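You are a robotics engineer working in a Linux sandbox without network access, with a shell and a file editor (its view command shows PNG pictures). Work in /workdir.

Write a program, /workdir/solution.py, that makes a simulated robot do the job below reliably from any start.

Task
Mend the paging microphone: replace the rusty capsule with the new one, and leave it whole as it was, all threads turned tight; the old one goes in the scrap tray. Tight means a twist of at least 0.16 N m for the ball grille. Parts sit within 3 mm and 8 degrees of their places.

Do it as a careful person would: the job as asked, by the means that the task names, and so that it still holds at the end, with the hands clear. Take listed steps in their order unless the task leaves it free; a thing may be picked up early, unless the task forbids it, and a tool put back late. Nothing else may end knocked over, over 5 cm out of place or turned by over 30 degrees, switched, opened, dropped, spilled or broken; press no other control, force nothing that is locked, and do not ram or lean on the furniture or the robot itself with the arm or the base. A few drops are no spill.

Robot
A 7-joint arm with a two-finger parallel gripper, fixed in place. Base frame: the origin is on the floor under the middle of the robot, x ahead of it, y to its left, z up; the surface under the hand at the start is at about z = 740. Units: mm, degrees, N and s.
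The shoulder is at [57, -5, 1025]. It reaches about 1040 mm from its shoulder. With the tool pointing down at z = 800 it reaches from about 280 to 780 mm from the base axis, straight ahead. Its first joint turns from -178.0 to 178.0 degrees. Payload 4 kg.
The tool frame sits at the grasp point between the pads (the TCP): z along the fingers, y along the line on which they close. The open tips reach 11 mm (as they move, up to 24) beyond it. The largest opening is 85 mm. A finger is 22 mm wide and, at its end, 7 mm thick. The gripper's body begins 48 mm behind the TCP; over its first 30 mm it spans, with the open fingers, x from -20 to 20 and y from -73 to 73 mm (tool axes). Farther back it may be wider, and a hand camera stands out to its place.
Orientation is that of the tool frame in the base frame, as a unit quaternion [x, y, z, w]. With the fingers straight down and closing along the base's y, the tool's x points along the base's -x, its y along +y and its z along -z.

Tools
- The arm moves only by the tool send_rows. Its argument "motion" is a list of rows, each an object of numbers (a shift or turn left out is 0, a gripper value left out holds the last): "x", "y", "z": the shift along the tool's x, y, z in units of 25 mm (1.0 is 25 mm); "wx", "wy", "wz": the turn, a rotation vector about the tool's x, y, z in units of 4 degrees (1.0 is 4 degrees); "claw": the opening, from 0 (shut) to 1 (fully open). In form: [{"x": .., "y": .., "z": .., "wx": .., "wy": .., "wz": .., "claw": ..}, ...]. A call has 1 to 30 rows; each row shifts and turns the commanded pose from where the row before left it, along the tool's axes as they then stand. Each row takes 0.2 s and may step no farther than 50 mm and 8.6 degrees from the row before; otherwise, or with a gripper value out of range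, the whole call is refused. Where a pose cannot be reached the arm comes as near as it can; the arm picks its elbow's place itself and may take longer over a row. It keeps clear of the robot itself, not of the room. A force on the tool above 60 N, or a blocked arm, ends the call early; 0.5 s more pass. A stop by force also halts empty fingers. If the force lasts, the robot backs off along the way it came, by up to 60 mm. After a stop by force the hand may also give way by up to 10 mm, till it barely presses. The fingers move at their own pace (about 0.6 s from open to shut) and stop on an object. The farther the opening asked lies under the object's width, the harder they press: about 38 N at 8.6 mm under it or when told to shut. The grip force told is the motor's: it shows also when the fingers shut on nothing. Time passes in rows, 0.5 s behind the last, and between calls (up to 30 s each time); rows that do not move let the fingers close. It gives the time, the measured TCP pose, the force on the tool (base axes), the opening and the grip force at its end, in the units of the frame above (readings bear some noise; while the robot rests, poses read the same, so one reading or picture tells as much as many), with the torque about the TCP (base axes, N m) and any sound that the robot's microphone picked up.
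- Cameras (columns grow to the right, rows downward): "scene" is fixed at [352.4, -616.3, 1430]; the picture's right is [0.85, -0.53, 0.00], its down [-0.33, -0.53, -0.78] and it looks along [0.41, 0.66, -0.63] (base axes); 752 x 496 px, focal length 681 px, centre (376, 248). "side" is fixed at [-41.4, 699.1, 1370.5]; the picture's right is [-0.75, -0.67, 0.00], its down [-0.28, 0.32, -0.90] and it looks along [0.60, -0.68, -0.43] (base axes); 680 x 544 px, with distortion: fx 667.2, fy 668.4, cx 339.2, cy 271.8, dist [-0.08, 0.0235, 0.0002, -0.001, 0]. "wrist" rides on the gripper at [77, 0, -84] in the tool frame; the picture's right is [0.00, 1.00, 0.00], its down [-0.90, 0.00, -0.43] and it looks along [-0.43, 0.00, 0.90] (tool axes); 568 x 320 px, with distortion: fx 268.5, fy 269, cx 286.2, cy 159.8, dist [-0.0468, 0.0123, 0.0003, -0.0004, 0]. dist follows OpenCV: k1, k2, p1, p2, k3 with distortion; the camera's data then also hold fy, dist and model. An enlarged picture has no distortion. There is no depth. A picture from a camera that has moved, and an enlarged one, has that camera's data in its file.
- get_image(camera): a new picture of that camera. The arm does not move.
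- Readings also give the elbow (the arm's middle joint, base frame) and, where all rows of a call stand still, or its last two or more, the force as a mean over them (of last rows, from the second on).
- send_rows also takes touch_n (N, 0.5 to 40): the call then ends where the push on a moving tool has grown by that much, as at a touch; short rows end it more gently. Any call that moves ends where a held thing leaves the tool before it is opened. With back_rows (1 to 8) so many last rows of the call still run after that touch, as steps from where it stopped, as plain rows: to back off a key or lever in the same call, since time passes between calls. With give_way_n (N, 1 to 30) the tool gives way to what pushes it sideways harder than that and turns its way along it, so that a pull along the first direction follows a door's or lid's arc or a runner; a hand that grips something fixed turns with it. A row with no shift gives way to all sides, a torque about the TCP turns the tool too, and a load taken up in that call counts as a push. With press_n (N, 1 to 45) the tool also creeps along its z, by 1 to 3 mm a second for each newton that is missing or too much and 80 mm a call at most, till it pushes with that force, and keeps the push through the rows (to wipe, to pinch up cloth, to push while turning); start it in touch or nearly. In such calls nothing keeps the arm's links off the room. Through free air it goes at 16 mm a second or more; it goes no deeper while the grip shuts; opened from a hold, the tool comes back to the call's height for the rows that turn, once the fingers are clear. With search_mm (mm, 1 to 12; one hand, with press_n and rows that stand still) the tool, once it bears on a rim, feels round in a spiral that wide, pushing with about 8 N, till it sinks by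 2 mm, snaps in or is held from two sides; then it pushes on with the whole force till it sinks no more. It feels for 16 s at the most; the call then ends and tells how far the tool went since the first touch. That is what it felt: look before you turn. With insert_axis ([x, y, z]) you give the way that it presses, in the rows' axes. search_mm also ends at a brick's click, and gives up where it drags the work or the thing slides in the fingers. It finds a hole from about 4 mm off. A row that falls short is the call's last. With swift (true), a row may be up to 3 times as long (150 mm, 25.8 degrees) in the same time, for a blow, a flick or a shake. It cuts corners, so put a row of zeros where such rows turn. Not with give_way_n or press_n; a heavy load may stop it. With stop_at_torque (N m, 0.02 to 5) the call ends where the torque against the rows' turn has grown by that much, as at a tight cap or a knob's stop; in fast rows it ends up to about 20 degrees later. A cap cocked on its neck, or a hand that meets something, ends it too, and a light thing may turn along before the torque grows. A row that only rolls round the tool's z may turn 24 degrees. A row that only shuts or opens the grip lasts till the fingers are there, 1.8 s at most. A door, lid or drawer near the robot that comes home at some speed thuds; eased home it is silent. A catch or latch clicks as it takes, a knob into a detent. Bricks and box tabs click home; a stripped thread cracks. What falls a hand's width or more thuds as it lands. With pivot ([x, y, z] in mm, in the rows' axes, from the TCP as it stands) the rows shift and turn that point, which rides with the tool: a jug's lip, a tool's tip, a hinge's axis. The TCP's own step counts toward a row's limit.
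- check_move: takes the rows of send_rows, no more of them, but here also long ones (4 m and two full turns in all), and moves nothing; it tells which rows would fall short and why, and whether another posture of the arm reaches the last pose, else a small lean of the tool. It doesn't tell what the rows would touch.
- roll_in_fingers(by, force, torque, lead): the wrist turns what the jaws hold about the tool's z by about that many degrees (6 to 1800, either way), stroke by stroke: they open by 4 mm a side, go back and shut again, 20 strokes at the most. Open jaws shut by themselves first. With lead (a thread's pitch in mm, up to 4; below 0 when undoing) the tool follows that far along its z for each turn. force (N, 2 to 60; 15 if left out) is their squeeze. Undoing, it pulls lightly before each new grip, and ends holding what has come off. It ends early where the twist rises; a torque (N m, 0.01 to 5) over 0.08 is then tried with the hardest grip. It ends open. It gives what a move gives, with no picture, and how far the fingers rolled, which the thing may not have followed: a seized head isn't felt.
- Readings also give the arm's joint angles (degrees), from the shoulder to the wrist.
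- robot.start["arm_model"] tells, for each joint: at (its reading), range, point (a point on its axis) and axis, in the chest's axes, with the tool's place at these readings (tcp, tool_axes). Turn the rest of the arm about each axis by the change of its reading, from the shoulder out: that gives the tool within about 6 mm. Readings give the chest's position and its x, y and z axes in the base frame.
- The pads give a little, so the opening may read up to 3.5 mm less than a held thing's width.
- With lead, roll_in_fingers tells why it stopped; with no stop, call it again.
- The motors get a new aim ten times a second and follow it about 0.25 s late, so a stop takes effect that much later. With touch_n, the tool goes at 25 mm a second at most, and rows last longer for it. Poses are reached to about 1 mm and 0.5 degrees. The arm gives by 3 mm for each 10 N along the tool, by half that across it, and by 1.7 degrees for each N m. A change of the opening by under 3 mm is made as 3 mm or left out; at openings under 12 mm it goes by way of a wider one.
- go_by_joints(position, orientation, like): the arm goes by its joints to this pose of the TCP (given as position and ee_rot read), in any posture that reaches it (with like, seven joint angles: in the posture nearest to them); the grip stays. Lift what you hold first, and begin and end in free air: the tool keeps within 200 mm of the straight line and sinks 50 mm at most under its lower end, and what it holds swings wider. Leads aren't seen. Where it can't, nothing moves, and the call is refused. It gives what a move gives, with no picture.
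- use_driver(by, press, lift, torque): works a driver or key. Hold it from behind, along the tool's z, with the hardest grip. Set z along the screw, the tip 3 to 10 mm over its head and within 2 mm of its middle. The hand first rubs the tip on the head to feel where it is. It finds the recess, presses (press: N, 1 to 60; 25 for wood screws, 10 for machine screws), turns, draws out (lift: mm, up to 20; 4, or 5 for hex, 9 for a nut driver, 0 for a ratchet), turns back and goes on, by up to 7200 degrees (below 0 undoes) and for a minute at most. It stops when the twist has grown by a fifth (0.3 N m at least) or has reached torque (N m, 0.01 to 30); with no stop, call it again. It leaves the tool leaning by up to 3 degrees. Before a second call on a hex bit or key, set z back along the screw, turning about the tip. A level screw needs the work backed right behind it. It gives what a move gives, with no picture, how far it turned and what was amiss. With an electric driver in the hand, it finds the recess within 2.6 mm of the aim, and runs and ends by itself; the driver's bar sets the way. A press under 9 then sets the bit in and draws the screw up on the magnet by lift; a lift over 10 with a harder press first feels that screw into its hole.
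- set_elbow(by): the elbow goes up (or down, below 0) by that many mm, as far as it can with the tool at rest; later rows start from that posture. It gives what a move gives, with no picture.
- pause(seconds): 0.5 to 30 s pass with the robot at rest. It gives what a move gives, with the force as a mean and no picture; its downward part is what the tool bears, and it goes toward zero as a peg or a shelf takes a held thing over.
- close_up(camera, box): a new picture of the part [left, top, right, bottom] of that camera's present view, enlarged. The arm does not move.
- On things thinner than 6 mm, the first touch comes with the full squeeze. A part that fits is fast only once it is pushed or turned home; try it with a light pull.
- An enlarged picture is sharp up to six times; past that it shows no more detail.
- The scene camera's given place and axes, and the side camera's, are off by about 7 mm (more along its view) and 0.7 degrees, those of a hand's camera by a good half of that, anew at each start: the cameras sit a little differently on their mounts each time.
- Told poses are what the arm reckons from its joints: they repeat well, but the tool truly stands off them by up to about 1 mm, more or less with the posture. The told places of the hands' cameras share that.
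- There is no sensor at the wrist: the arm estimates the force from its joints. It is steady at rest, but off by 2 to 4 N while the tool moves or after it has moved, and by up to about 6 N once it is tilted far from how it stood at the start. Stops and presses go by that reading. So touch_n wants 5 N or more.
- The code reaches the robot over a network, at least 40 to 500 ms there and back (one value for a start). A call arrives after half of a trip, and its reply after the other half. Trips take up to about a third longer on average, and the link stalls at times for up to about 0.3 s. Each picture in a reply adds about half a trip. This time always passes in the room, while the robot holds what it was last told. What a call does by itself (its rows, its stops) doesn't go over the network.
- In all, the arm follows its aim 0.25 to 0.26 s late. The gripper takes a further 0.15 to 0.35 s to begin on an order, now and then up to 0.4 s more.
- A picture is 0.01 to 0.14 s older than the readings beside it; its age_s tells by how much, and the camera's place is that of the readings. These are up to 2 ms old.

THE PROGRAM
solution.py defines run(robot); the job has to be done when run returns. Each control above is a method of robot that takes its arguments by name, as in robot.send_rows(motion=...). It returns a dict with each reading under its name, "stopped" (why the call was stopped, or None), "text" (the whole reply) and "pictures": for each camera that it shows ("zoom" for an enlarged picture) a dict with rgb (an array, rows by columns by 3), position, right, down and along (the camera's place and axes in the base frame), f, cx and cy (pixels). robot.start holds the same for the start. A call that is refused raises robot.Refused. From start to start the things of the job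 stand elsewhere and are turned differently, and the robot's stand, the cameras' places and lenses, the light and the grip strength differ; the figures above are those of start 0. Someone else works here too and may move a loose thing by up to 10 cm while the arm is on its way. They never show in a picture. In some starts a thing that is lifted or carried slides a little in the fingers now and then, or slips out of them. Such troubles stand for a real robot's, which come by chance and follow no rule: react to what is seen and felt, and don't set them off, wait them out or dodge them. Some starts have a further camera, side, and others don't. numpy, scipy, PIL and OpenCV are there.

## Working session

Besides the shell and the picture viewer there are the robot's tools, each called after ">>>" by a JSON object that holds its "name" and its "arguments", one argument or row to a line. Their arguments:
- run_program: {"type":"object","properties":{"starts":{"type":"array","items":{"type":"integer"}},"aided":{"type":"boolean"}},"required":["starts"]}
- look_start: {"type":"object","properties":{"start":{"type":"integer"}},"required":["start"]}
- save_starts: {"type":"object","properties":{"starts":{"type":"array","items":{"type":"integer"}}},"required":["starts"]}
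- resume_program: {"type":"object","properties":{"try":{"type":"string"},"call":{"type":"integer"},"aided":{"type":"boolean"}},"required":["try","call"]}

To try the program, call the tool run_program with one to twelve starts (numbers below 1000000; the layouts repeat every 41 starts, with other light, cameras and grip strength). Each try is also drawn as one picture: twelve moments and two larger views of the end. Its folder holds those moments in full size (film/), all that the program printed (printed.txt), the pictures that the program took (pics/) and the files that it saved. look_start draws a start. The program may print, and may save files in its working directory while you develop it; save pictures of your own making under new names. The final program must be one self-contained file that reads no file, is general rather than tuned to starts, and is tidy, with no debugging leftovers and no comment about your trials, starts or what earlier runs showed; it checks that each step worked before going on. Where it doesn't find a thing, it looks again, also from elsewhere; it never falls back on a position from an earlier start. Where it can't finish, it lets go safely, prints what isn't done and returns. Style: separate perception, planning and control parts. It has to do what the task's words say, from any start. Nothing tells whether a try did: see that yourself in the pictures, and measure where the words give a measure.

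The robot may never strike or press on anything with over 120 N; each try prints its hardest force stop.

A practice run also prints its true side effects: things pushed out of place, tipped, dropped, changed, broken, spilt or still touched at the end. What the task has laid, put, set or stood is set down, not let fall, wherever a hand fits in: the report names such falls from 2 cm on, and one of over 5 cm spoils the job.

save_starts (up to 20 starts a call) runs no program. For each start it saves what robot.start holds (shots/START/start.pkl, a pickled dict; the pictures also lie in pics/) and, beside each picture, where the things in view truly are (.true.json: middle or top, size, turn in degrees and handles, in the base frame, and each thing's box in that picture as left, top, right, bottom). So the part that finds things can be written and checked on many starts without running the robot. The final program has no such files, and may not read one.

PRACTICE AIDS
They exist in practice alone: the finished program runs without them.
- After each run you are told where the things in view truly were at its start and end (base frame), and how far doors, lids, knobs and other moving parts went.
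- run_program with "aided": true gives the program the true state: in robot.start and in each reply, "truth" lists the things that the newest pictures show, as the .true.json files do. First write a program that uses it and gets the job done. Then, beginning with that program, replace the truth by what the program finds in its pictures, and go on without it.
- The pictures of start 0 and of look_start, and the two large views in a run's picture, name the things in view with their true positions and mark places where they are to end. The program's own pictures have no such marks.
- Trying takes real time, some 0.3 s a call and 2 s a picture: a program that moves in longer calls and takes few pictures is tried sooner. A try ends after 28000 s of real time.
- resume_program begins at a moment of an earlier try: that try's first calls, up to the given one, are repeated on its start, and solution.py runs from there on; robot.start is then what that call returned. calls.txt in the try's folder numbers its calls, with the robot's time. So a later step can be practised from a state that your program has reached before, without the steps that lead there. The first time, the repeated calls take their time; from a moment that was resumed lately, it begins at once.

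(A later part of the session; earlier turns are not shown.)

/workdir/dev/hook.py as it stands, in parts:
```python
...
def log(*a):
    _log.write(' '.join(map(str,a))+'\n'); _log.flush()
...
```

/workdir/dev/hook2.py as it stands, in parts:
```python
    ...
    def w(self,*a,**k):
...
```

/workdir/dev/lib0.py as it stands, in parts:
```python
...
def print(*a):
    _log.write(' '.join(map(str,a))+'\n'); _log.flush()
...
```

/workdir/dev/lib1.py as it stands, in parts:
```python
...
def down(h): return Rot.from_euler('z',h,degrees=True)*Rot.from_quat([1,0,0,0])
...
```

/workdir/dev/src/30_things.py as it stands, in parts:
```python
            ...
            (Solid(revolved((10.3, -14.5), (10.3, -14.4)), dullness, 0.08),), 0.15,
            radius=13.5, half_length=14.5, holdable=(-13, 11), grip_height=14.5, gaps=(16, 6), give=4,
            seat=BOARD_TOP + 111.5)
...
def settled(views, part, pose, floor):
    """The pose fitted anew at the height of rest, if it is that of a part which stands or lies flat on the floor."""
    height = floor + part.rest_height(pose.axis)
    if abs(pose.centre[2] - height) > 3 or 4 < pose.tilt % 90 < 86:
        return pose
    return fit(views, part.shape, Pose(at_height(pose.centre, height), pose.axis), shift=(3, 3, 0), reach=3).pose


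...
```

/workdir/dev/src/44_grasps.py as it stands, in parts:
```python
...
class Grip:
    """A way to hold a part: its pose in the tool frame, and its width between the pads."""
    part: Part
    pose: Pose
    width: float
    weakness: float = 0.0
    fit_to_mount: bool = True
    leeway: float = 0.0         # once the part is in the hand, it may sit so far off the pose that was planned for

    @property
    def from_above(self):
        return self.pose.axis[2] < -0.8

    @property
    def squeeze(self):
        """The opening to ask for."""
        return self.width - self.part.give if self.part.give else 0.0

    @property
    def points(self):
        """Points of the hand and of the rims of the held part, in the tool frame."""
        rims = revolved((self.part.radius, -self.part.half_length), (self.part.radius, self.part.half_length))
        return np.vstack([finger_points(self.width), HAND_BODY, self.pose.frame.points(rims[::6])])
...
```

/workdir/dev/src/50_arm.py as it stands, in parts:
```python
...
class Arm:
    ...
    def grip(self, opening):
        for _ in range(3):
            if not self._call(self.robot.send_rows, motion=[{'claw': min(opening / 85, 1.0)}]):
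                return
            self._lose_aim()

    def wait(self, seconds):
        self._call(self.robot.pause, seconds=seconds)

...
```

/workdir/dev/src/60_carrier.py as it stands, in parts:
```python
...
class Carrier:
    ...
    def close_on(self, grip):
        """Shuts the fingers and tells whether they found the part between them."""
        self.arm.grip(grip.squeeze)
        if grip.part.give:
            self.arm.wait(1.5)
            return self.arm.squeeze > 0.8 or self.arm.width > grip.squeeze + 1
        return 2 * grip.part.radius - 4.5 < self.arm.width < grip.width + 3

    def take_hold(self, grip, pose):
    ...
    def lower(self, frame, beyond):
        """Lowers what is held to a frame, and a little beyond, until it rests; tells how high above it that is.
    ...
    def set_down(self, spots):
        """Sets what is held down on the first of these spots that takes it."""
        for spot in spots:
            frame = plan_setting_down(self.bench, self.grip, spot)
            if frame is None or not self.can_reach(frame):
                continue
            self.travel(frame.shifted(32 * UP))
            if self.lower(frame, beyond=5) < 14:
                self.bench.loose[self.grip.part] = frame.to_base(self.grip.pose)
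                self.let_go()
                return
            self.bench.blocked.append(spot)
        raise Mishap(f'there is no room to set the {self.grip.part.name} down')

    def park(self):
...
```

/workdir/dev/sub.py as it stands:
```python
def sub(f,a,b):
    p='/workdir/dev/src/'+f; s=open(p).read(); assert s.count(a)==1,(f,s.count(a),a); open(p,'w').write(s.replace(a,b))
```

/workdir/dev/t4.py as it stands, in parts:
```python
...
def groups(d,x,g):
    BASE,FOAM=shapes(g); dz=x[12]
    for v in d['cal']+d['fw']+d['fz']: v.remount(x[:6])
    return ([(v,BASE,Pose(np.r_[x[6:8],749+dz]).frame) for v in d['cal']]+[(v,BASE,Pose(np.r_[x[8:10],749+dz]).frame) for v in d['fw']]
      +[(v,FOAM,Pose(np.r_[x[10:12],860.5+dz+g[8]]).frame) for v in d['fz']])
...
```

```bash
cd /workdir; for r in 026_start117 026_start119 026_start124; do echo == $r; grep -v "pic wrist" $r runs/$r/log.txt 2>/dev/null | sed 's/^[^:]*://; s/ q \[[^]]*\]//' | cut -c1-165 | awk '/STEP fit_foam/{f=1} /STEP fit_grille/{f=0} f' | grep -E "^#|^!!|touch_n|claw|pause|heard" | head -36; done
```

```text
== 026_start117
## STEP fit_foam ['new capsule'] ['pop', 'snap'] t 355.3
# examine foam liner [ 547.7 -288.1  754.5] -> [ 548.  -287.9  754.5] tilt0 h0 err[-0.   0.1  0.5] ttilt0
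# plan 12 sl0 le0 tw31 ro0.00 op43 c0.5 strain0.00
  [206] n1 claw43.0  t 373.2 p [547.9, -288.0, 865.5] tw55 le0 F [2.36, -1.57, -1.63] Tz -0.06 w 42.8 0.0 
# again foam liner [ 547.6 -288.1  754.5] tilt0 h0 err[-0.4 -0.1  0.5] ttilt0 d [-0.4 -0.2  0. ]
  [210] n10 {'touch_n': 8} t 378.5 p [547.7, -288.7, 769.1] tw30 le0 F [0.4, 0.8, 1.2] Tz 0.05 w 42.8 0.1 
  [211] n1 claw23.0  t 379.8 p [547.7, -288.1, 770.0] tw30 le0 F [0.12, 0.83, 0.47] Tz 0.01 w 23.6 2.7 
  [212] pause {'seconds': 1.5} t 381.9 p [547.7, -288.1, 770.0] tw30 le0 F [0.11, 0.46, 0.52] Tz 0.02 w 24.0 2.7 
# mic [ 685.7 -170.   749. ] [ 685. -170.  797.] -90.0
# inhand foam liner [-0.2  0.  15.5] [-0. -0. -1.] slide [-0.4 -0.5  1.6] tilt 0 0
  [225] n14 {'touch_n': 6} t 396.2 p [686.2, -170.3, 890.6] tw25 le0 F [0.6, -0.2, 0.9] Tz 0.06 w 23.6 3.2 ST 10: the held thing left the tool; the com
  [226] n6 {'touch_n': 9} t 398.1 p [686.0, -170.5, 876.0] tw25 le0 F [1.2, -2.3, 2.3] Tz -0.04 w 23.6 2.5 
# lower 0.0
  [227] n1 claw35.6  t 399.4 p [686.2, -169.7, 875.0] tw25 le0 F [0.23, -1.41, 0.64] Tz -0.07 w 35.2 0.1 
# mic [ 685.6 -170.   749. ] [ 685. -170.  797.] -90.0
# mic [ 685.5 -169.5  749. ] [ 685. -170.  797.] -90.0
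# neck foam liner [ 689.7 -171.4  878.7] tilt18 h-19 err[ 0.7 -0.4  0.7] ttilt19
## STEP take_off ['new capsule', 'foam liner'] ['pop', 'snap'] t 406.2
  [235] n1 claw47.0  t 408.3 p [685.7, -170.4, 939.1] tw-55 le0 F [0.41, -0.6, -0.41] Tz -0.13 w 47.2 0.0 
  [237] n10 {'touch_n': 8} t 413.2 p [685.5, -169.4, 893.5] tw-0 le0 F [1.0, 0.5, 2.8] Tz 0.02 w 47.2 0.1 
  [238] n1 claw23.0  t 414.5 p [685.5, -170.1, 893.8] tw-0 le0 F [0.67, -0.4, 2.53] Tz -0.01 w 26.4 13.3 
  [239] pause {'seconds': 1.5} t 416.7 p [685.6, -169.9, 893.9] tw-0 le0 F [0.54, -2.23, 1.72] Tz -0.02 w 26.8 14.8 
# inhand foam liner [ 0.   0.  14.5] [-0. -0. -1.] slide [ 4.3 -0.1  1.3] tilt 0 19
  [247] n13 {'touch_n': 6} t 428.1 p [547.6, -288.1, 773.9] tw0 le0 F [1.3, 0.3, 0.0] Tz -0.03 w 26.8 14.5 ST 13: touch; the commanded pose now lies on
  [248] n4 {'touch_n': 9} t 429.5 p [547.5, -288.0, 773.6] tw0 le0 F [1.7, 0.0, -1.8] Tz -0.03 w 26.8 17.8 ST 4: touch; the commanded pose now lies on 
# lower 4.6
  [249] n1 claw38.8  t 430.8 p [547.5, -288.1, 773.5] tw0 le0 F [1.59, -0.03, -1.91] Tz -0.03 w 38.8 0.0 
# mic [ 685.5 -170.   749. ] [ 685. -170.  797.] -90.0
# mic [ 685.7 -169.8  749. ] [ 685. -170.  797.] -90.0
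# neck new capsule [ 685.6 -170.1  855.4] tilt0 h21 err[ 0.6 -0.1  0.4] ttilt0
## STEP fit_foam ['new capsule'] ['pop', 'snap'] t 441.0
# examine foam liner [ 547.7 -288.1  754.5] -> [ 545.6 -286.4  754.5] tilt0 h0 err[ 0.6 -0.4  0.5] ttilt0
# plan 12 sl0 le0 tw31 ro0.00 op43 c0.5 strain0.00
  [264] n1 claw43.0  t 457.3 p [545.7, -285.5, 864.1] tw55 le0 F [0.87, 2.1, -1.9] Tz -0.13 w 42.8 0.1 
# again foam liner [ 545.4 -286.7  754.5] tilt0 h0 err[ 0.4 -0.7  0.5] ttilt0 d [-0.1 -0.3  0. ]
  [268] n10 {'touch_n': 8} t 462.6 p [545.7, -286.1, 768.4] tw31 le0 F [0.6, 0.6, 0.4] Tz -0.02 w 42.8 0.1 
== 026_start119
## STEP fit_foam ['new capsule'] ['pop', 'snap'] t 305.8
# examine foam liner [ 498.8 -238.3  754.5] -> [ 498.9 -238.2  754.5] tilt0 h0 err[ 0.9 -0.2  0.5] ttilt0
# plan 12 sl0 le0 tw28 ro0.00 op43 c0.4 strain0.03
  [204] n1 claw43.0  t 321.7 p [499.0, -237.3, 863.8] tw55 le0 F [0.83, -1.24, -0.66] Tz -0.19 w 43.6 0.1 
# again foam liner [ 498.7 -238.1  754.5] tilt0 h0 err[ 0.7 -0.1  0.5] ttilt0 d [-0.2  0.1  0. ]
  [208] n9 {'touch_n': 8} t 326.3 p [499.7, -237.9, 768.7] tw29 le0 F [0.4, -0.9, -0.3] Tz -0.11 w 43.6 0.1 
  [209] n1 claw23.0  t 327.5 p [499.5, -237.7, 768.6] tw29 le0 F [1.03, -0.05, 0.1] Tz -0.12 w 23.6 3.0 
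  [210] pause {'seconds': 1.5} t 329.6 p [499.5, -237.7, 768.6] tw29 le0 F [1.43, 0.14, 0.37] Tz -0.11 w 23.6 3.2 
# mic [ 635.8 -120.1  749. ] [ 635. -120.  797.] -90.0
# inhand foam liner [-0.9  0.  14.1] [-0. -0. -1.] slide [-0.1  0.1  0.2] tilt 0 0
  [223] n14 {'touch_n': 6} t 342.1 p [636.5, -120.7, 890.5] tw-18 le0 F [-0.3, -0.7, 0.1] Tz 0.02 w 23.6 2.7 ST 9: the held thing left the tool; the comm
  [224] n6 {'touch_n': 9} t 343.9 p [637.0, -121.0, 874.9] tw-18 le0 F [1.6, 0.6, 1.4] Tz -0.01 w 23.2 2.0 
# lower 0.3
  [225] n1 claw35.2  t 345.1 p [637.0, -120.8, 873.6] tw-18 le0 F [0.53, 0.63, 0.41] Tz -0.04 w 35.2 0.0 
# mic [ 636.1 -120.6  749. ] [ 635. -120.  797.] -90.0
# mic [ 636.1 -120.7  749. ] [ 635. -120.  797.] -90.0
# neck foam liner [ 639.8 -122.7  878.1] tilt17 h-30 err[ 0.8 -0.7  0.1] ttilt19
## STEP take_off ['new capsule', 'foam liner'] ['pop', 'snap'] t 351.4
  [233] n1 claw47.0  t 353.1 p [635.6, -121.2, 938.6] tw55 le0 F [-0.82, 1.11, -0.27] Tz -0.12 w 47.2 0.1 
  [235] n9 {'touch_n': 8} t 357.6 p [636.0, -120.5, 892.4] tw-0 le0 F [0.4, 0.9, -0.1] Tz 0.09 w 47.2 0.0 
  [236] n1 claw23.0  t 358.8 p [636.1, -120.5, 893.0] tw-0 le0 F [1.16, 0.83, -0.58] Tz 0.03 w 26.8 14.8 
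  [237] pause {'seconds': 1.5} t 360.9 p [636.0, -120.7, 893.0] tw-0 le0 F [2.84, 2.51, -0.94] Tz 0.03 w 26.8 16.8 
# inhand foam liner [ 0.   0.  14.5] [-0. -0. -1.] slide [ 3.4 -0.3  0.8] tilt 0 19
  [245] n13 {'touch_n': 6} t 371.4 p [498.6, -237.8, 772.9] tw-1 le0 F [-0.4, -0.1, -1.2] Tz -0.11 w 26.8 16.6 ST 12: touch; the commanded pose now lies on
  [246] n3 {'touch_n': 9} t 372.5 p [498.6, -238.0, 772.9] tw-1 le0 F [-1.2, 0.9, 0.7] Tz -0.14 w 26.8 16.3 ST 3: touch; the commanded pose now lies on 
# lower 3.9
  [247] n1 claw38.8  t 373.7 p [498.6, -238.0, 772.8] tw-1 le0 F [-0.91, 0.77, -0.03] Tz -0.14 w 39.2 0.0 
# mic [ 636.  -120.5  749. ] [ 635. -120.  797.] -90.0
# mic [ 635.8 -120.9  749. ] [ 635. -120.  797.] -90.0
# neck new capsule [ 636.  -120.7  855.5] tilt0 h-55 err[ 1.  -0.7  0.5] ttilt0
## STEP fit_foam ['new capsule'] ['pop', 'snap'] t 382.2
# examine foam liner [ 498.8 -238.3  754.5] -> [ 496.3 -236.4  754.5] tilt0 h0 err[ 0.3 -0.4  0.5] ttilt0
# plan 12 sl0 le0 tw28 ro0.00 op43 c0.4 strain0.03
  [262] n1 claw43.0  t 397.0 p [496.3, -237.2, 863.8] tw-55 le0 F [0.4, 1.15, 0.16] Tz -0.05 w 43.2 0.0 
# again foam liner [ 496.2 -236.4  754.5] tilt0 h0 err[ 0.2 -0.4  0.5] ttilt0 d [-0.1  0.   0. ]
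  [266] n10 {'touch_n': 8} t 403.4 p [495.9, -236.7, 768.5] tw29 le0 F [0.1, 0.9, -0.5] Tz -0.01 w 43.2 0.0 
== 026_start124
## STEP fit_foam ['new capsule'] ['pop', 'snap'] t 442.9
# examine foam liner [ 447.5 -188.3  754.5] -> [ 447.8 -188.7  754.5] tilt0 h0 err[-0.2  0.3  0.5] ttilt0
# plan 12 sl0 le0 tw26 ro0.00 op43 c0.5 strain0.16
  [280] n1 claw43.0  t 458.1 p [447.1, -188.1, 864.9] tw55 le0 F [0.25, 1.0, -1.65] Tz -0.01 w 43.5 0.1 
# again foam liner [ 447.3 -188.8  754.5] tilt0 h0 err[-0.7  0.2  0.5] ttilt0 d [-0.5 -0.1  0. ]
  [284] n10 {'touch_n': 8} t 462.9 p [447.0, -188.2, 768.8] tw26 le0 F [0.7, -0.4, 0.4] Tz -0.03 w 43.5 0.1 
  [285] n1 claw23.0  t 464.3 p [446.9, -188.0, 769.0] tw26 le0 F [-0.06, -0.48, -0.02] Tz -0.07 w 23.0 4.1 
  [286] pause {'seconds': 1.5} t 466.4 p [446.9, -188.0, 768.9] tw26 le0 F [-0.23, -0.44, -0.03] Tz -0.07 w 23.0 3.6 
# mic [583.9 -69.2 749. ] [585. -69. 797.] -90.0
# inhand foam liner [ 0.3  0.  14.4] [-0. -0. -1.] slide [1.1 0.  0.4] tilt 0 0
  [299] n14 {'touch_n': 6} t 479.0 p [585.0, -69.2, 893.6] tw-2 le1 F [0.3, -0.4, -1.0] Tz -0.08 w 25.6 12.1 ST 10: the held thing left the tool; the com
  [300] n7 {'touch_n': 9} t 480.4 p [585.4, -69.3, 892.4] tw-2 le1 F [0.9, 0.7, -1.4] Tz -0.11 w 25.9 13.4 ST 4: touch; the commanded pose now lies on 
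# lower 17.5
!! MISHAP in fit_foam the foam liner did not slide over the capsule
  [301] n1 claw23.0  t 481.2 p [585.4, -69.3, 892.7] tw-2 le1 F [0.73, 0.69, -1.34] Tz -0.11 w 25.9 17.1 
  [302] pause {'seconds': 1.5} t 483.3 p [585.4, -69.3, 892.7] tw-2 le1 F [0.74, 0.7, -1.37] Tz -0.11 w 25.9 17.5 
# inhand foam liner [ 0.3  0.  14.4] [-0. -0. -1.] slide [ 0.9 -0.5 -7.2] tilt 0 6
  [310] n13 {'touch_n': 6} t 493.2 p [447.6, -188.1, 764.3] tw26 le0 F [-0.5, -0.9, -0.6] Tz -0.13 w 25.9 17.4 
# lower -4.6
  [311] n1 claw37.9  t 494.4 p [447.6, -188.1, 764.4] tw26 le0 F [-0.59, -0.79, -0.69] Tz -0.08 w 37.8 0.1 
# mic [583.8 -69.3 749. ] [585. -69. 797.] -90.0
# mic [584.3 -69.2 749. ] [585. -69. 797.] -90.0
# neck new capsule [584.2 -69.5 854.5] tilt1 h-98 err[-0.8 -0.5 -0.5] ttilt0
## STEP fit_foam ['new capsule'] ['pop', 'snap'] t 503.2
# examine foam liner [ 447.5 -188.3  754.5] -> [ 446.9 -188.3  754.5] tilt0 h0 err[-0.1 -0.3  0.5] ttilt0
# plan 12 sl0 le0 tw26 ro0.00 op43 c0.5 strain0.17
  [326] n1 claw43.0  t 517.8 p [447.6, -189.2, 864.5] tw55 le0 F [0.3, 0.13, -0.93] Tz -0.16 w 43.5 0.1 
# again foam liner [ 445.9 -188.3  754.5] tilt0 h0 err[-1.1 -0.3  0.5] ttilt0 d [-1.   0.1  0. ]
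  [330] n10 {'touch_n': 8} t 522.7 p [446.3, -188.7, 769.3] tw26 le0 F [0.4, -0.4, -1.6] Tz 0.05 w 43.5 0.1 
  [331] n1 claw23.0  t 524.0 p [446.1, -188.5, 769.3] tw26 le0 F [0.11, 0.53, -1.6] Tz 0.1 w 22.7 3.4 
  [332] pause {'seconds': 1.5} t 526.1 p [446.1, -188.5, 769.3] tw26 le0 F [0.02, 0.79, -1.42] Tz 0.1 w 22.7 4.1 
# mic [584.2 -68.6 749. ] [585. -69. 797.] -90.0
# inhand foam liner [-0.2 -0.  14.8] [-0. -0. -1.] slide [ 1.9  0.2 -0.7] tilt 0 0
  [345] n14 {'touch_n': 6} t 538.6 p [585.0, -68.4, 894.8] tw-3 le0 F [0.5, 0.1, -0.6] Tz 0.15 w 25.6 18.4 ST 10: touch; the commanded pose now lies on
  [346] n8 {'touch_n': 9} t 540.8 p [583.9, -68.9, 877.1] tw-2 le0 F [-1.7, -0.1, 3.5] Tz -0.33 w 25.9 14.5 
# lower 1.8
```

```bash
cd /workdir; cat > dev/t24.py <<'EOF'
import glob,re,sys
import numpy as np
for d in sorted(sum([glob.glob(f'/workdir/runs/{p}_*') for p in sys.argv[1:]],[])):
    L=open(d+'/log.txt').read().split('\n'); step=''; cur=None
    for i,l in enumerate(L):
        if l.startswith('## STEP'): step=l.split()[2]
        if l.startswith('# mic'): mic=l
        if step=='fit_foam' and l.startswith('# inhand foam') and not any('MISHAP' in x for x in L[i-12:i]):
            out=[]; 
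            for m in L[i+1:i+40]:
                if 'touch_n' in m:
                    p=[float(x) for x in re.search(r' p \[([^]]*)\]',m).group(1).split(',')]; w=re.search(r' w ([\d.]+) ([\d.]+)',m).groups()
                    out.append(f"{p[2]:.0f}{'LT' if 'left' in m else 'T' if 'touch;' in m else ''} w{w[0]}/{w[1]}")
                if m.startswith('# neck'): out.append('=> '+' '.join(re.sub(r'[][]',' ',m).split()[2:3]+re.sub(r'[][]',' ',m).split()[6:8])); break
                if m.startswith('!!'): out.append('MISHAP'); break
            print(d[-12:].split('/')[-1],re.search(r'slide (\[[^]]*\]|None)',l).group(1),'|',' '.join(out))
EOF
python3 dev/t24.py 019 021 026
```

```text
019_start43 [ 0.3  0.2 -0.5] | 889LT w24.8/1.4 874 w24.8/1.7 => foam 859.7 tilt0
019_start44 [1.1 0.3 1.1] | 890LT w24.8/2.6 880T w24.4/2.3 877 w24.4/3.0 => foam 860.4 tilt0
019_start46 [-2.  -0.5  1.7] | 875 w26.7/5.7 => foam 860.5 tilt0
019_start51 [-0.3  0.2 -0.3] | 874 w26.4/6.3 => foam 860.1 tilt1
019_start54 [ 0.6 -0.2 -0.5] | 892LT w25.9/7.6 874 w26.3/11.3 => foam 859.9 tilt0
019_start66 [-0.2 -0.2  1.4] | 894T w24.1/2.0 874 w25.6/5.7 => foam 860.6 tilt1
019_start74 [0.2 1.  1. ] | 890LT w24.0/2.5 877 w26.0/7.1 => foam 860. tilt0
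019_start75 [-0.8  0.1  1.1] | 888LT w25.9/6.4 873 w26.5/9.7 => foam 860.9 tilt0
019_start77 [-0.2 -1.  -0. ] | 891LT w25.2/2.4 874 w26.8/8.7 => foam 860.1 tilt1
019_start79 [-0.1 -0.5 -0.1] | 894T w24.1/2.9 884T w25.8/8.2 873 w26.9/10.1 => foam 860.8 tilt0
019_start83 [-0.8 -1.   0. ] | 875 w26.4/4.3 => foam 860.3 tilt0
021_start47 [-0.2  0.2  1.2] | 888LT w24.8/1.2 875 w26.0/6.0 => foam 860.8 tilt0
021_start48 [0.7 0.1 0.2] | 894T w26.0/11.1 874 w26.0/10.5 => foam 860.7 tilt1
021_start49 [-0.1 -0.3  0.1] | 881LT w24.9/0.9 875 w26.0/3.5 => foam 859.5 tilt0
021_start52 [ 1.2 -0.2 -0.1] | 874 w26.3/5.8 => foam 861.4 tilt0
021_start55 [-0.1  0.7 -0.2] | 893LT w24.3/1.8 874 w24.3/1.3 => foam 860.3 tilt1
021_start56 [ 0.8 -0.3 -0.1] | 893T w23.6/2.9 890T w23.6/2.2 874 w25.6/7.8 => foam 860.1 tilt1
021_start57 [ 0.3  0.7 -0.1] | 889LT w24.3/1.8 874 w25.9/5.7 => foam 861.1 tilt0
021_start58 [ 0.2 -0.5 -0.6] | 891LT w23.9/3.7 886T w24.5/4.8 875 w25.9/8.3 => foam 861.3 tilt0
021_start59 [1.1 0.6 0. ] | 893T w26.0/8.7 874 w26.9/8.4 => foam 860.9 tilt0
021_start60 [-1.5  0.6  0.9] | 892LT w24.9/0.2 873 w24.9/1.3 => foam 860.1 tilt0
021_start91 [-0.1  0.3  0.3] | 888LT w24.5/1.8 874 w26.0/4.2 => foam 860.9 tilt0
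026_start113 [ 0.8 -0.1 -0.4] | 894T w24.0/2.4 878 w24.4/3.0 => foam 861.2 tilt1
026_start114 [-0.9 -0.1 -0. ] | 889LT w23.7/2.8 874 w25.5/7.7 => foam 860.6 tilt0
026_start115 [-0.5  0.2  0.1] | 897T w25.9/17.6 874 w25.9/14.0 => foam 861. tilt0
026_start116 [-1.  -0.7  0.5] | 893T w26.0/11.6 875 w26.0/13.4 => foam 860.4 tilt1
026_start117 [-0.4 -0.5  1.6] | 891LT w23.6/3.2 876 w23.6/2.5 => foam 878.7 tilt18
026_start117 [ 0.5 -0.   1.9] | 886LT w23.6/2.6 874 w24.0/3.1 => foam 878.5 tilt16
026_start117 [-0.8 -0.3 -0.3] | 894T w24.0/3.0 878T w25.6/6.7 873 w25.6/10.8 => foam 861.2 tilt0
026_start118 [-0.7 -0.8  0.3] | 888LT w25.2/7.6 874 w26.5/12.4 => foam 859.6 tilt0
026_start119 [-0.1  0.1  0.2] | 890LT w23.6/2.7 875 w23.2/2.0 => foam 878.1 tilt17
026_start119 [-0.2 -0.2  0.2] | 896T w26.4/12.7 873 w26.8/18.2 => foam 860.6 tilt0
026_start120 [-0.1 -0.4  0.3] | 873 w26.0/7.6 => foam 860.2 tilt0
026_start121 [-0.7 -1.1  2.5] | 892LT w23.6/2.6 875 w24.0/4.1 => foam 860.3 tilt0
026_start123 [0.7 0.4 0.3] | 891LT w24.0/3.3 877 w24.0/3.8 => foam 860.3 tilt0
026_start124 [1.1 0.  0.4] | 894LT w25.6/12.1 892T w25.9/13.4 MISHAP
026_start124 [ 1.9  0.2 -0.7] | 895T w25.6/18.4 877 w25.9/14.5 => foam 861.3 tilt1
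026_start145 [-0.4 -0.3 -0.4] | 884LT w26.0/11.0 874 w26.5/15.8 => foam 860.7 tilt0
```

```bash
cd /workdir; cat > dev/ed.py <<'EOF'
from sub import sub
sub('30_things.py','gaps=(16, 6), give=4,','gaps=(16, 6), give=2.5,')
sub('30_things.py','abs(pose.centre[2] - height) > 3 or','abs(pose.centre[2] - height) > 4.4 or')
sub('60_carrier.py','''        self.arm.grip(grip.squeeze)
        if grip.part.give:
            self.arm.wait(1.5)
            return self.arm.squeeze > 0.8 or self.arm.width > grip.squeeze + 1
        return 2 * grip.part.radius - 4.5 < self.arm.width < grip.width + 3
''','''        if not grip.part.give:
            self.arm.grip(0)
            return 2 * grip.part.radius - 4.5 < self.arm.width < grip.width + 3
        for firmer in (0, 3):
            self.arm.grip(grip.width - grip.part.give - firmer)
            self.arm.wait(1.5)
            if self.arm.squeeze > 0.45:
                return True
        return False
''')
sub('44_grasps.py','''    @property
    def squeeze(self):
        """The opening to ask for."""
        return self.width - self.part.give if self.part.give else 0.0

''','')
sub('60_carrier.py','''        """Sets what is held down on the first of these spots that takes it."""
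        for spot in spots:''','''        """Sets what is held down on the first of these spots that takes it.

        A touch that comes early means a thing in the way; at the same height twice, a part that has slid down.
        """
        last_height = np.inf
        for spot in spots:''')
sub('60_carrier.py','''            if self.lower(frame, beyond=5) < 14:
''','''            height = self.lower(frame, beyond=5)
            if height < 14 or abs(height - last_height) < 2:
''')
sub('60_carrier.py','''            self.bench.blocked.append(spot)
''','''            self.bench.blocked.append(spot)
            last_height = height
''')
EOF
cd dev; python3 ed.py; cd ..; grep -n "\.squeeze" dev/src/*.py; grep -ho " w [4-8][0-9]\.[0-9] [0-9.]* " runs/026_*/log.txt | awk '$3<2{print $3}' | sort | uniq -c; dev/sab.sh "dict(tip_ball=1,foam=[2],new=[2])" 1400
```

```text
dev/src/60_carrier.py:46:            if self.arm.squeeze > 0.45:
    407 0.0
    455 0.1
     50 0.2
      1 0.5
1942 solution.py
```

>>> {"name": "run_program", "arguments": {
  "starts": [103,105,106,107,110,111,112,126,127,128],
  "aided": true
}}

```text
start 103: the program ran to its end; ended at 745 s after 399 calls; force stops 0; side effects: none; picture: runs/027_start103/film.png
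truly, at the start (base frame, mm): new capsule middle [631.0, -422.0, 759.0], turned 89.0 degrees; ball grille middle [635.0, -220.0, 863.0], turned -90.0 degrees; scrap tray top [640.0, -50.0, 753.0], turned -90.0 degrees
truly, at the end (base frame, mm): new capsule middle [636.0, -220.0, 855.0], turned -119.0 degrees; ball grille middle [636.0, -220.0, 863.0], turned -16.0 degrees; rusty capsule middle [639.0, -51.0, 768.0], turned -68.0 degrees; scrap tray top [640.0, -50.0, 753.0], turned -90.0 degrees; paging microphone middle [636.0, -220.0, 797.0], turned -90.0 degrees; microphone board middle [680.0, -220.0, 744.0], turned -90.0 degrees; capsule holder middle [640.0, -370.0, 754.0], turned -90.0 degrees; scrap tray middle [640.0, -50.0, 760.0], turned -90.0 degrees
Mishap: sabotage
Mishap: sabotage
Mishap: sabotage
The microphone is mended.

start 105: the program ran to its end; ended at 630 s after 313 calls; force stops 0; side effects: none; picture: runs/027_start105/film.png
truly, at the start (base frame, mm): new capsule middle [540.0, -220.0, 769.0], turned -90.0 degrees; ball grille middle [535.0, -70.0, 863.0], turned -90.0 degrees; scrap tray top [540.0, 100.0, 753.0], turned -90.0 degrees; capsule holder middle [540.0, -220.0, 754.0], turned -90.0 degrees; paging microphone middle [535.0, -70.0, 797.0], turned -90.0 degrees; microphone board middle [580.0, -70.0, 744.0], turned -90.0 degrees
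truly, at the end (base frame, mm): new capsule middle [535.0, -70.0, 855.0], turned -81.0 degrees; ball grille middle [535.0, -70.0, 863.0], turned -24.0 degrees; rusty capsule middle [539.0, 100.0, 768.0], turned -71.0 degrees; scrap tray top [540.0, 100.0, 753.0], turned -90.0 degrees; paging microphone middle [535.0, -70.0, 797.0], turned -90.0 degrees; microphone board middle [580.0, -70.0, 744.0], turned -90.0 degrees; capsule holder middle [540.0, -220.0, 754.0], turned -90.0 degrees; scrap tray middle [540.0, 100.0, 760.0], turned -90.0 degrees
Mishap: sabotage
Mishap: sabotage
The microphone is mended.

start 106: the program ran to its end; ended at 353 s after 203 calls; force stops 0; side effects: none; picture: runs/027_start106/film.png
truly, at the start (base frame, mm): new capsule middle [598.0, -452.0, 759.0], turned -79.0 degrees; ball grille middle [585.0, -270.0, 863.0], turned -90.0 degrees; scrap tray top [590.0, -100.0, 753.0], turned -90.0 degrees; paging microphone middle [585.0, -270.0, 797.0], turned -90.0 degrees; capsule holder middle [590.0, -420.0, 754.0], turned -90.0 degrees; microphone board middle [630.0, -270.0, 744.0], turned -90.0 degrees; scrap tray middle [590.0, -100.0, 760.0], turned -90.0 degrees
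truly, at the end (base frame, mm): foam liner middle [447.0, -391.0, 754.0], turned -118.0 degrees; new capsule middle [620.0, -449.0, 764.0], turned 1.0 degrees; ball grille middle [382.0, -125.0, 764.0], turned -29.0 degrees; rusty capsule middle [588.0, -101.0, 768.0], turned -72.0 degrees; scrap tray top [590.0, -100.0, 753.0], turned -90.0 degrees; paging microphone middle [585.0, -270.0, 797.0], turned -90.0 degrees; microphone board middle [630.0, -270.0, 744.0], turned -90.0 degrees; capsule holder middle [590.0, -420.0, 754.0], turned -90.0 degrees; scrap tray middle [590.0, -100.0, 760.0], turned -90.0 degrees
Mishap: sabotage
Mishap: stopped in row 5: the held thing left the tool; the commanded pose is now the measured one
Mishap: the new capsule cannot be taken where it lies
Mishap: the new capsule cannot be taken where it lies
Mishap: the new capsule cannot be taken where it lies
Mishap: the new capsule cannot be taken where it lies
Not done: the new capsule is not fitted; the foam liner is not on; the ball grille is not on; the ball grille is not tight.

start 107: the program ran to its end; ended at 908 s after 594 calls; force stops 0; side effects: none; picture: runs/027_start107/film.png
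truly, at the start (base frame, mm): new capsule middle [650.0, -358.0, 759.0], turned -116.0 degrees; ball grille middle [635.0, -170.0, 863.0], turned -90.0 degrees; scrap tray top [640.0, 0.0, 753.0], turned -90.0 degrees; paging microphone middle [635.0, -170.0, 797.0], turned -90.0 degrees; scrap tray middle [640.0, 0.0, 760.0], turned -90.0 degrees; microphone board middle [680.0, -170.0, 744.0], turned -90.0 degrees; capsule holder middle [640.0, -319.0, 754.0], turned -90.0 degrees
truly, at the end (base frame, mm): new capsule middle [634.0, -170.0, 855.0], turned -150.0 degrees; ball grille middle [634.0, -170.0, 863.0], turned 11.0 degrees; rusty capsule middle [638.0, 1.0, 768.0], turned -76.0 degrees; scrap tray top [640.0, 0.0, 753.0], turned -90.0 degrees; paging microphone middle [634.0, -170.0, 797.0], turned -90.0 degrees; microphone board middle [680.0, -170.0, 744.0], turned -90.0 degrees; capsule holder middle [639.0, -319.0, 754.0], turned -90.0 degrees; scrap tray middle [640.0, 0.0, 760.0], turned -90.0 degrees
Mishap: sabotage
Mishap: sabotage
Mishap: sabotage
Mishap: stopped in row 5: the held thing left the tool; the commanded pose is now the measured one
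The microphone is mended.

start 110: the program ran to its end; ended at 683 s after 375 calls; force stops 0; side effects: none; picture: runs/027_start110/film.png
truly, at the start (base frame, mm): new capsule middle [744.0, -294.0, 759.0], turned -81.0 degrees; ball grille middle [685.0, -70.0, 863.0], turned -90.0 degrees; scrap tray top [690.0, 100.0, 753.0], turned -90.0 degrees; paging microphone middle [685.0, -70.0, 797.0], turned -90.0 degrees; scrap tray middle [690.0, 100.0, 760.0], turned -90.0 degrees
truly, at the end (base frame, mm): new capsule middle [684.0, -69.0, 855.0], turned -121.0 degrees; ball grille middle [684.0, -69.0, 863.0], turned 127.0 degrees; rusty capsule middle [690.0, 102.0, 768.0], turned -69.0 degrees; scrap tray top [690.0, 100.0, 753.0], turned -90.0 degrees; paging microphone middle [684.0, -69.0, 797.0], turned -90.0 degrees; microphone board middle [730.0, -70.0, 744.0], turned -90.0 degrees; capsule holder middle [690.0, -220.0, 754.0], turned -90.0 degrees; scrap tray middle [690.0, 100.0, 760.0], turned -90.0 degrees
Mishap: sabotage
Mishap: stopped in row 6: the held thing left the tool; the commanded pose is now the measured one
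Mishap: sabotage
The microphone is mended.

start 111: the program ran to its end; ended at 932 s after 574 calls; force stops 0; side effects: none; picture: runs/027_start111/film.png
truly, at the start (base frame, mm): new capsule middle [698.0, -218.0, 759.0], turned -92.0 degrees; ball grille middle [685.0, -120.0, 863.0], turned -90.0 degrees; scrap tray top [690.0, 50.0, 753.0], turned -90.0 degrees; paging microphone middle [685.0, -120.0, 797.0], turned -90.0 degrees; scrap tray middle [690.0, 50.0, 760.0], turned -90.0 degrees
truly, at the end (base frame, mm): new capsule middle [686.0, -119.0, 855.0], turned -109.0 degrees; ball grille middle [686.0, -119.0, 863.0], turned 95.0 degrees; rusty capsule middle [690.0, 51.0, 768.0], turned -79.0 degrees; scrap tray top [691.0, 50.0, 753.0], turned -90.0 degrees; paging microphone middle [686.0, -119.0, 797.0], turned -91.0 degrees; microphone board middle [731.0, -120.0, 744.0], turned -90.0 degrees; capsule holder middle [691.0, -270.0, 754.0], turned -90.0 degrees; scrap tray middle [691.0, 50.0, 760.0], turned -90.0 degrees
Mishap: sabotage
Mishap: sabotage
Mishap: sabotage
Mishap: stopped in row 1: the held thing left the tool; the commanded pose is now the measured one
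Mishap: the ball grille has been moved
The microphone is mended.

start 112: the program ran to its end; ended at 1021 s after 571 calls; force stops 0; side effects: none; picture: runs/027_start112/film.png
truly, at the start (base frame, mm): new capsule middle [536.0, -260.0, 759.0], turned -87.0 degrees; ball grille middle [535.0, -170.0, 863.0], turned -90.0 degrees; scrap tray top [540.0, 0.0, 753.0], turned -90.0 degrees; paging microphone middle [535.0, -170.0, 797.0], turned -90.0 degrees; capsule holder middle [540.0, -320.0, 754.0], turned -90.0 degrees; microphone board middle [580.0, -170.0, 744.0], turned -90.0 degrees; scrap tray middle [540.0, 0.0, 760.0], turned -90.0 degrees
truly, at the end (base frame, mm): foam liner middle [535.0, -170.0, 860.0], turned -137.0 degrees; new capsule middle [535.0, -170.0, 855.0], turned -44.0 degrees; ball grille middle [384.0, -72.0, 764.0], turned 43.0 degrees; rusty capsule middle [538.0, -1.0, 768.0], turned -70.0 degrees; scrap tray top [540.0, 0.0, 753.0], turned -90.0 degrees; paging microphone middle [535.0, -170.0, 797.0], turned -90.0 degrees; microphone board middle [580.0, -170.0, 744.0], turned -90.0 degrees; capsule holder middle [540.0, -320.0, 754.0], turned -90.0 degrees; scrap tray middle [540.0, 0.0, 760.0], turned -90.0 degrees
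Mishap: sabotage
Mishap: sabotage
Mishap: sabotage
Mishap: the ball grille has been moved
Mishap: the ball grille cannot be taken where it lies
Mishap: the ball grille has been moved
Mishap: the ball grille cannot be taken where it lies
Mishap: the ball grille cannot be taken where it lies
Mishap: the ball grille cannot be taken where it lies
Not done: the ball grille is not on; the ball grille is not tight.

start 126: the program ran to its end; ended at 755 s after 366 calls; force stops 0; side effects: none; picture: runs/027_start126/film.png
truly, at the start (base frame, mm): new capsule middle [690.0, -320.0, 769.0], turned -90.0 degrees; ball grille middle [685.0, -170.0, 863.0], turned -90.0 degrees; scrap tray top [690.0, 0.0, 753.0], turned -90.0 degrees; paging microphone middle [685.0, -170.0, 797.0], turned -90.0 degrees
truly, at the end (base frame, mm): new capsule middle [684.0, -170.0, 855.0], turned -80.0 degrees; ball grille middle [684.0, -170.0, 863.0], turned 12.0 degrees; rusty capsule middle [689.0, 0.0, 768.0], turned -75.0 degrees; scrap tray top [690.0, 0.0, 753.0], turned -90.0 degrees; paging microphone middle [684.0, -170.0, 797.0], turned -90.0 degrees; microphone board middle [730.0, -170.0, 744.0], turned -90.0 degrees; capsule holder middle [690.0, -320.0, 754.0], turned -90.0 degrees; scrap tray middle [690.0, 0.0, 760.0], turned -90.0 degrees
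Mishap: sabotage
Mishap: sabotage
The microphone is mended.

start 127: the program ran to its end; ended at 783 s after 458 calls; force stops 0; side effects: none; picture: runs/027_start127/film.png
truly, at the start (base frame, mm): new capsule middle [690.0, -292.0, 759.0], turned -96.0 degrees; ball grille middle [685.0, -220.0, 863.0], turned -90.0 degrees; scrap tray top [690.0, -50.0, 753.0], turned -90.0 degrees; paging microphone middle [685.0, -220.0, 797.0], turned -90.0 degrees; scrap tray middle [690.0, -50.0, 760.0], turned -90.0 degrees; microphone board middle [730.0, -220.0, 744.0], turned -90.0 degrees; capsule holder middle [690.0, -370.0, 754.0], turned -90.0 degrees
truly, at the end (base frame, mm): new capsule middle [686.0, -219.0, 855.0], turned -30.0 degrees; ball grille middle [686.0, -219.0, 863.0], turned -58.0 degrees; rusty capsule middle [690.0, -49.0, 768.0], turned -70.0 degrees; scrap tray top [691.0, -50.0, 753.0], turned -90.0 degrees; paging microphone middle [686.0, -219.0, 797.0], turned -90.0 degrees; microphone board middle [730.0, -220.0, 744.0], turned -90.0 degrees; capsule holder middle [690.0, -370.0, 754.0], turned -90.0 degrees; scrap tray middle [691.0, -50.0, 760.0], turned -90.0 degrees
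Mishap: sabotage
Mishap: sabotage
Mishap: sabotage
The microphone is mended.

start 128: the program ran to its end; ended at 1329 s after 692 calls; force stops 0; side effects: none; picture: runs/027_start128/film.png
truly, at the start (base frame, mm): new capsule middle [690.0, -270.0, 769.0], turned -90.0 degrees; ball grille middle [685.0, -120.0, 863.0], turned -90.0 degrees; scrap tray top [690.0, 50.0, 753.0], turned -90.0 degrees
truly, at the end (base frame, mm): new capsule middle [687.0, -120.0, 855.0], turned -68.0 degrees; ball grille middle [687.0, -120.0, 863.0], turned -169.0 degrees; rusty capsule middle [689.0, 50.0, 768.0], turned -79.0 degrees; scrap tray top [691.0, 50.0, 753.0], turned -90.0 degrees; paging microphone middle [687.0, -120.0, 797.0], turned -90.0 degrees; microphone board middle [731.0, -120.0, 744.0], turned -90.0 degrees; capsule holder middle [690.0, -270.0, 754.0], turned -90.0 degrees; scrap tray middle [691.0, 50.0, 760.0], turned -90.0 degrees
Mishap: sabotage
Mishap: sabotage
Mishap: sabotage
Mishap: the foam liner has been moved
The microphone is mended.
```

```bash
cd /workdir; dev/lg.sh 027_start1{06,07,10,12} 2>/dev/null | cut -c1-260 | head -0; for s in 106 107 110 112 128; do dev/lg.sh 027_start$s | cut -c1-300; done
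```

```text
== 027_start106 >off 
   !! TIPPED ball grille [-137.1 120.8 42. ] -> (array([-202.7, 146.2, 15. ]), 180) >off >off >capsule (sl90E le10 tw-39 ro0.01 op45) 
   !! MISHAP in fit_capsule stopped in row 5: the held thing left the tool; the commanded pose is now the measured one >capsule 
   !! MISHAP in fit_capsule the new capsule cannot be taken where it lies >capsule 
   !! MISHAP in fit_capsule the new capsule cannot be taken where it lies >capsule 
   !! MISHAP in fit_capsule the new capsule cannot be taken where it lies >capsule 
   !! MISHAP in fit_capsule the new capsule cannot be taken where it lies | mic  585. -270.  797. -90.0
== 027_start107 >off 
   !! TIPPED ball grille [-137.7 121.4 45. ] -> (array([-97.5, 113.2, 15. ]), 143) >off >off >capsule (sl75 le15 tw6 ro0.00 op34) >capsule (sl60 le30 tw71 ro0.00 op34) 
   !! DROPPED new capsule [-146.8 -9.4 36.4] -> (array([-134.2, 0.6, 1. ]), 90) >capsule (sl60 le30 tw74 ro0.00 op34) >press >foam 
   !! DROPPED foam liner [-136.9 -119.3 29. ] -> (array([-136.2, -119.3, 5. ]), 0) 
   # inhand foam liner [-0.6 0. 15. ] [-0. -0. -1.] slide [1.3 0.3 8.4] tilt 0 0 LT low-4.2 >foam 
   !! MISHAP in fit_foam stopped in row 5: the held thing left the tool; the commanded pose is now the measured one >foam >grille (sl135E le28 tw-11 ro0.04 op85) >grille (sl135 le11 tw41 ro0.10 op85) >grille (sl135 le12 tw107 ro0.02 op85) 
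   # inhand ball grille [ 0.4 -0. 3.8] [-0.71 0. 0.71] slide [ 0.3 0. -1.6] tilt 108 103 >grille (sl120 le27 tw-44 ro0.03 op85) 
   # inhand ball grille [ 0.7 -0. 3.5] [0.87 0. 0.5 ] slide [0. 0.4 0.4] tilt 108 104 >grille (sl135 le10 tw-85 ro0.08 op85) >grille (sl135 le10 tw98 ro0.07 op85) 
   # inhand ball grille [ 0.2 -0. 3.7] [-0.71 0. 0.71] slide [ 0.4 0.6 -3. ] tilt 108 107 low-4.0 >grille (sl45 le63 tw-62 ro0.00 op85) >grille low6.5 T0.92 | mic  634. -170.  797. -90.0
== 027_start110 >off 
   !! TIPPED ball grille [-137.3 120.3 41.9] -> (array([-107.8, 129.7, 15. ]), 180) >off 
   !! MISHAP in take_off stopped in row 6: the held thing left the tool; the commanded pose is now the measured one >off 
   # inhand rusty capsule [ 0. 0. 20.] [-0. -0. -1.] slide [0.5 0.8 3.8] tilt 0 0 low4.0 >capsule (sl40 le50 tw-49 ro0.00 op34) low6.7 >press >foam 
   # examine foam liner [684.6 -67.8 762.5] -> None (sl75 le15 tw-84 ro0.00 op43) 
   !! DROPPED foam liner [-1.4 98.6 49. ] -> (array([-0.8, 92.5, 13. ]), 90) >foam (sl75 le15 tw-83 ro0.00 op43) >grille (sl135 le45 tw-68 ro0.05 op85) >grille (sl45 le60 tw-59 ro0.00 op85) 
   # inhand ball grille [0.2 0. 3.9] [-0.71 0. -0.71] slide [-0. -0. 1.3] tilt 0 5 >grille 
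   # inhand ball grille [-0.6 0. 4.1] [-0. -0. -1.] slide [-0.8 -0.3 -0.3] tilt 0 5 low3.6 T0.05 T0.71 | mic 684. -69. 797. -90.0
== 027_start112 >off 
   !! TIPPED ball grille [-135.7 123.2 54.9] -> (array([-207.4, 137.6, 15. ]), 180) >off >off >capsule (sl110 le20 tw-65 ro0.00 op34) >capsule (sl75 le18 tw69 ro0.17 op34) 
   !! DROPPED new capsule [-31.9 -82.5 103.1] -> (array([ -58.2, -121.5, 10. ]), 90) >capsule (sl75 le14 tw-90 ro0.00 op34) >press >foam 
   !! DROPPED foam liner [-139.1 -116.4 81.7] -> (array([-148.2, -142.4, 4. ]), 89) >foam (sl40 le50 tw118 ro0.00 op43) LT >grille (sl135 le47 tw-100 ro0.15 op85) >grille (sl135 le12 tw54 ro0.12 op85) >grille (sl105 le37 tw99 ro0.09 op85) >grille (sl135 le43 tw-56 ro0.04 op85) 
   !! MISHAP in look_again the ball grille has been moved >grille 
   !! MISHAP in fit_grille the ball grille cannot be taken where it lies >grille (sl135 le53 tw-114 ro0.16 op85) 
   # inhand ball grille [-0.1 -0. 3.6] [-0.71 0. 0.71] slide [0.3 0.8 1.5] tilt 108 100 >grille (sl135 le51 tw-115 ro0.12 op85) 
   # inhand ball grille [-0.1 -0. 4.6] [-0.71 0. 0.71] slide [ 0. 0.5 -0.8] tilt 108 102 >grille (sl105 le39 tw60 ro0.02 op85) 
   # again ball grille [369. -79.2 764.6] tilt144 h44 err[3. 1.8 0.6] ttilt142 d [2.2 1.8 0. ] >grille (sl135 le42 tw83 ro0.02 op85) 
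   !! MISHAP in look_again the ball grille has been moved >grille 
   !! MISHAP in fit_grille the ball grille cannot be taken where it lies >grille 
   !! MISHAP in fit_grille the ball grille cannot be taken where it lies >grille 
   !! MISHAP in fit_grille the ball grille cannot be taken where it lies | mic  535. -170.  797. -90.0
== 027_start128 >off 
   !! TIPPED ball grille [-136.8 121.3 39.2] -> (array([-206.1, 135.1, 15. ]), 180) >off >off 
   # inhand rusty capsule [ 0. 0. 20.] [-0. -0. -1.] slide [-2. -0.4 6.4] tilt 0 0 low5.4 >capsule 
   # examine new capsule [ 691.1 -269.5 759. ] -> [ 690. -268.8 764.5] tilt0 h0 err[ 0. 1.2 -4.5] ttilt0 
   # again new capsule [ 689.2 -268.6 764.5] tilt0 h0 err[-0.8 1.4 -4.5] ttilt0 d [-0.8 0.2 0. ] 
   # inhand new capsule [ 0.3 -0. 19.6] [-0. -0. -1.] slide [ 1. -0.5 -3.9] tilt 0 0 >capsule (sl60 le30 tw84 ro0.00 op34) 
   !! DROPPED new capsule [-222.7 77.6 83.6] -> (array([-219.6, 94.1, 1. ]), 90) >capsule 
   # examine new capsule [462.7 -42.4 759. ] -> [464.6 -46.6 750. ] tilt90 h-109 err[ -1.4 -20.6 0. ] ttilt90 (sl60 le30 tw80 ro0.00 op34) 
   # again new capsule [464.9 -46.8 750. ] tilt90 h-108 err[ -1.1 -20.8 0. ] ttilt90 d [ 0.3 -0.1 0. ] 
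   # inhand new capsule [ 3.9 -0. 23.3] [-0.87 0. -0.5 ] slide [122.8 237. 38.1] tilt 0 90 low5.8 >capsule 
   # examine new capsule [713.5 -45.3 759. ] -> [711.1 -48.4 759. ] tilt90 h59 err[245.1 -22.4 9. ] ttilt90 (sl75 le15 tw-118 ro0.00 op34) 
   # again new capsule [711.1 -48.1 759. ] tilt90 h59 err[245.1 -22.1 9. ] ttilt90 d [0. 0.3 0. ] 
   # inhand new capsule [ 4.5 0. 20.3] [-0.97 0. -0.26] slide [128.9 237.8 5.3] tilt 0 90 low3.5 
   # neck new capsule [ 685.5 -120.1 856.3] tilt0 h39 err[219.5 -94.1 106.3] ttilt90 >press 
   # neck new capsule [ 685.8 -120.1 854.8] tilt0 h30 err[219.8 -94.1 104.8] ttilt90 >foam 
   !! DROPPED foam liner [ -10. -105.5 96.5] -> (array([-137.7, -117.9, 5. ]), 0) 
   # neck new capsule [ 685.8 -120.1 855.3] tilt0 h13 err[219.8 -94.1 105.3] ttilt90 >foam 
   # examine foam liner [ 675.5 -225.3 762.5] -> [ 675.7 -225.6 763.5] tilt0 h0 err[127.7 12.4 9.5] ttilt0 
   !! MISHAP in look_again the foam liner has been moved 
   # neck new capsule [ 686. -120.2 855.2] tilt0 h53 err[220. -94.2 105.2] ttilt90 >foam 
   # examine foam liner [ 675.7 -225.6 763.5] -> None 
   # examine foam liner [ 765.7 -203.2 762.5] -> [ 764.8 -203.3 763.5] tilt0 h0 err[216.8 34.7 9.5] ttilt0 (sl30 le30 tw-124 ro0.00 op43) 
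   # again foam liner [ 764.6 -203.1 763.5] tilt0 h0 err[216.6 34.9 9.5] ttilt0 d [-0.2 0.2 0. ] 
   # inhand foam liner [ 2.8 0. 16.9] [-0.5 0. -0.87] slide [ -31.3 -137.3 184.9] tilt 0 0 LT 
   # neck foam liner [ 685.4 -120. 860.6] tilt0 h-25 err[137.4 118. 106.6] ttilt0 >grille (sl135 le42 tw-41 ro0.02 op85) 
   # inhand ball grille [0.4 0. 4.1] [0.71 0. 0.71] slide [-3.2 -0.3 1.4] tilt 108 111 >grille (sl45 le63 tw63 ro0.00 op85) 
   # inhand ball grille [ 0.2 -0. 3.9] [-0.71 0. -0.71] slide [-1.1 -0.2 2.6] tilt 0 4 >grille low4.5 T0.01 T0.02 T0.76 >off >off low-3.3 >press >foam >grille low4.4 T0.01 T0.03 T0.37 | mic  687. -120.  797. -90.0
```

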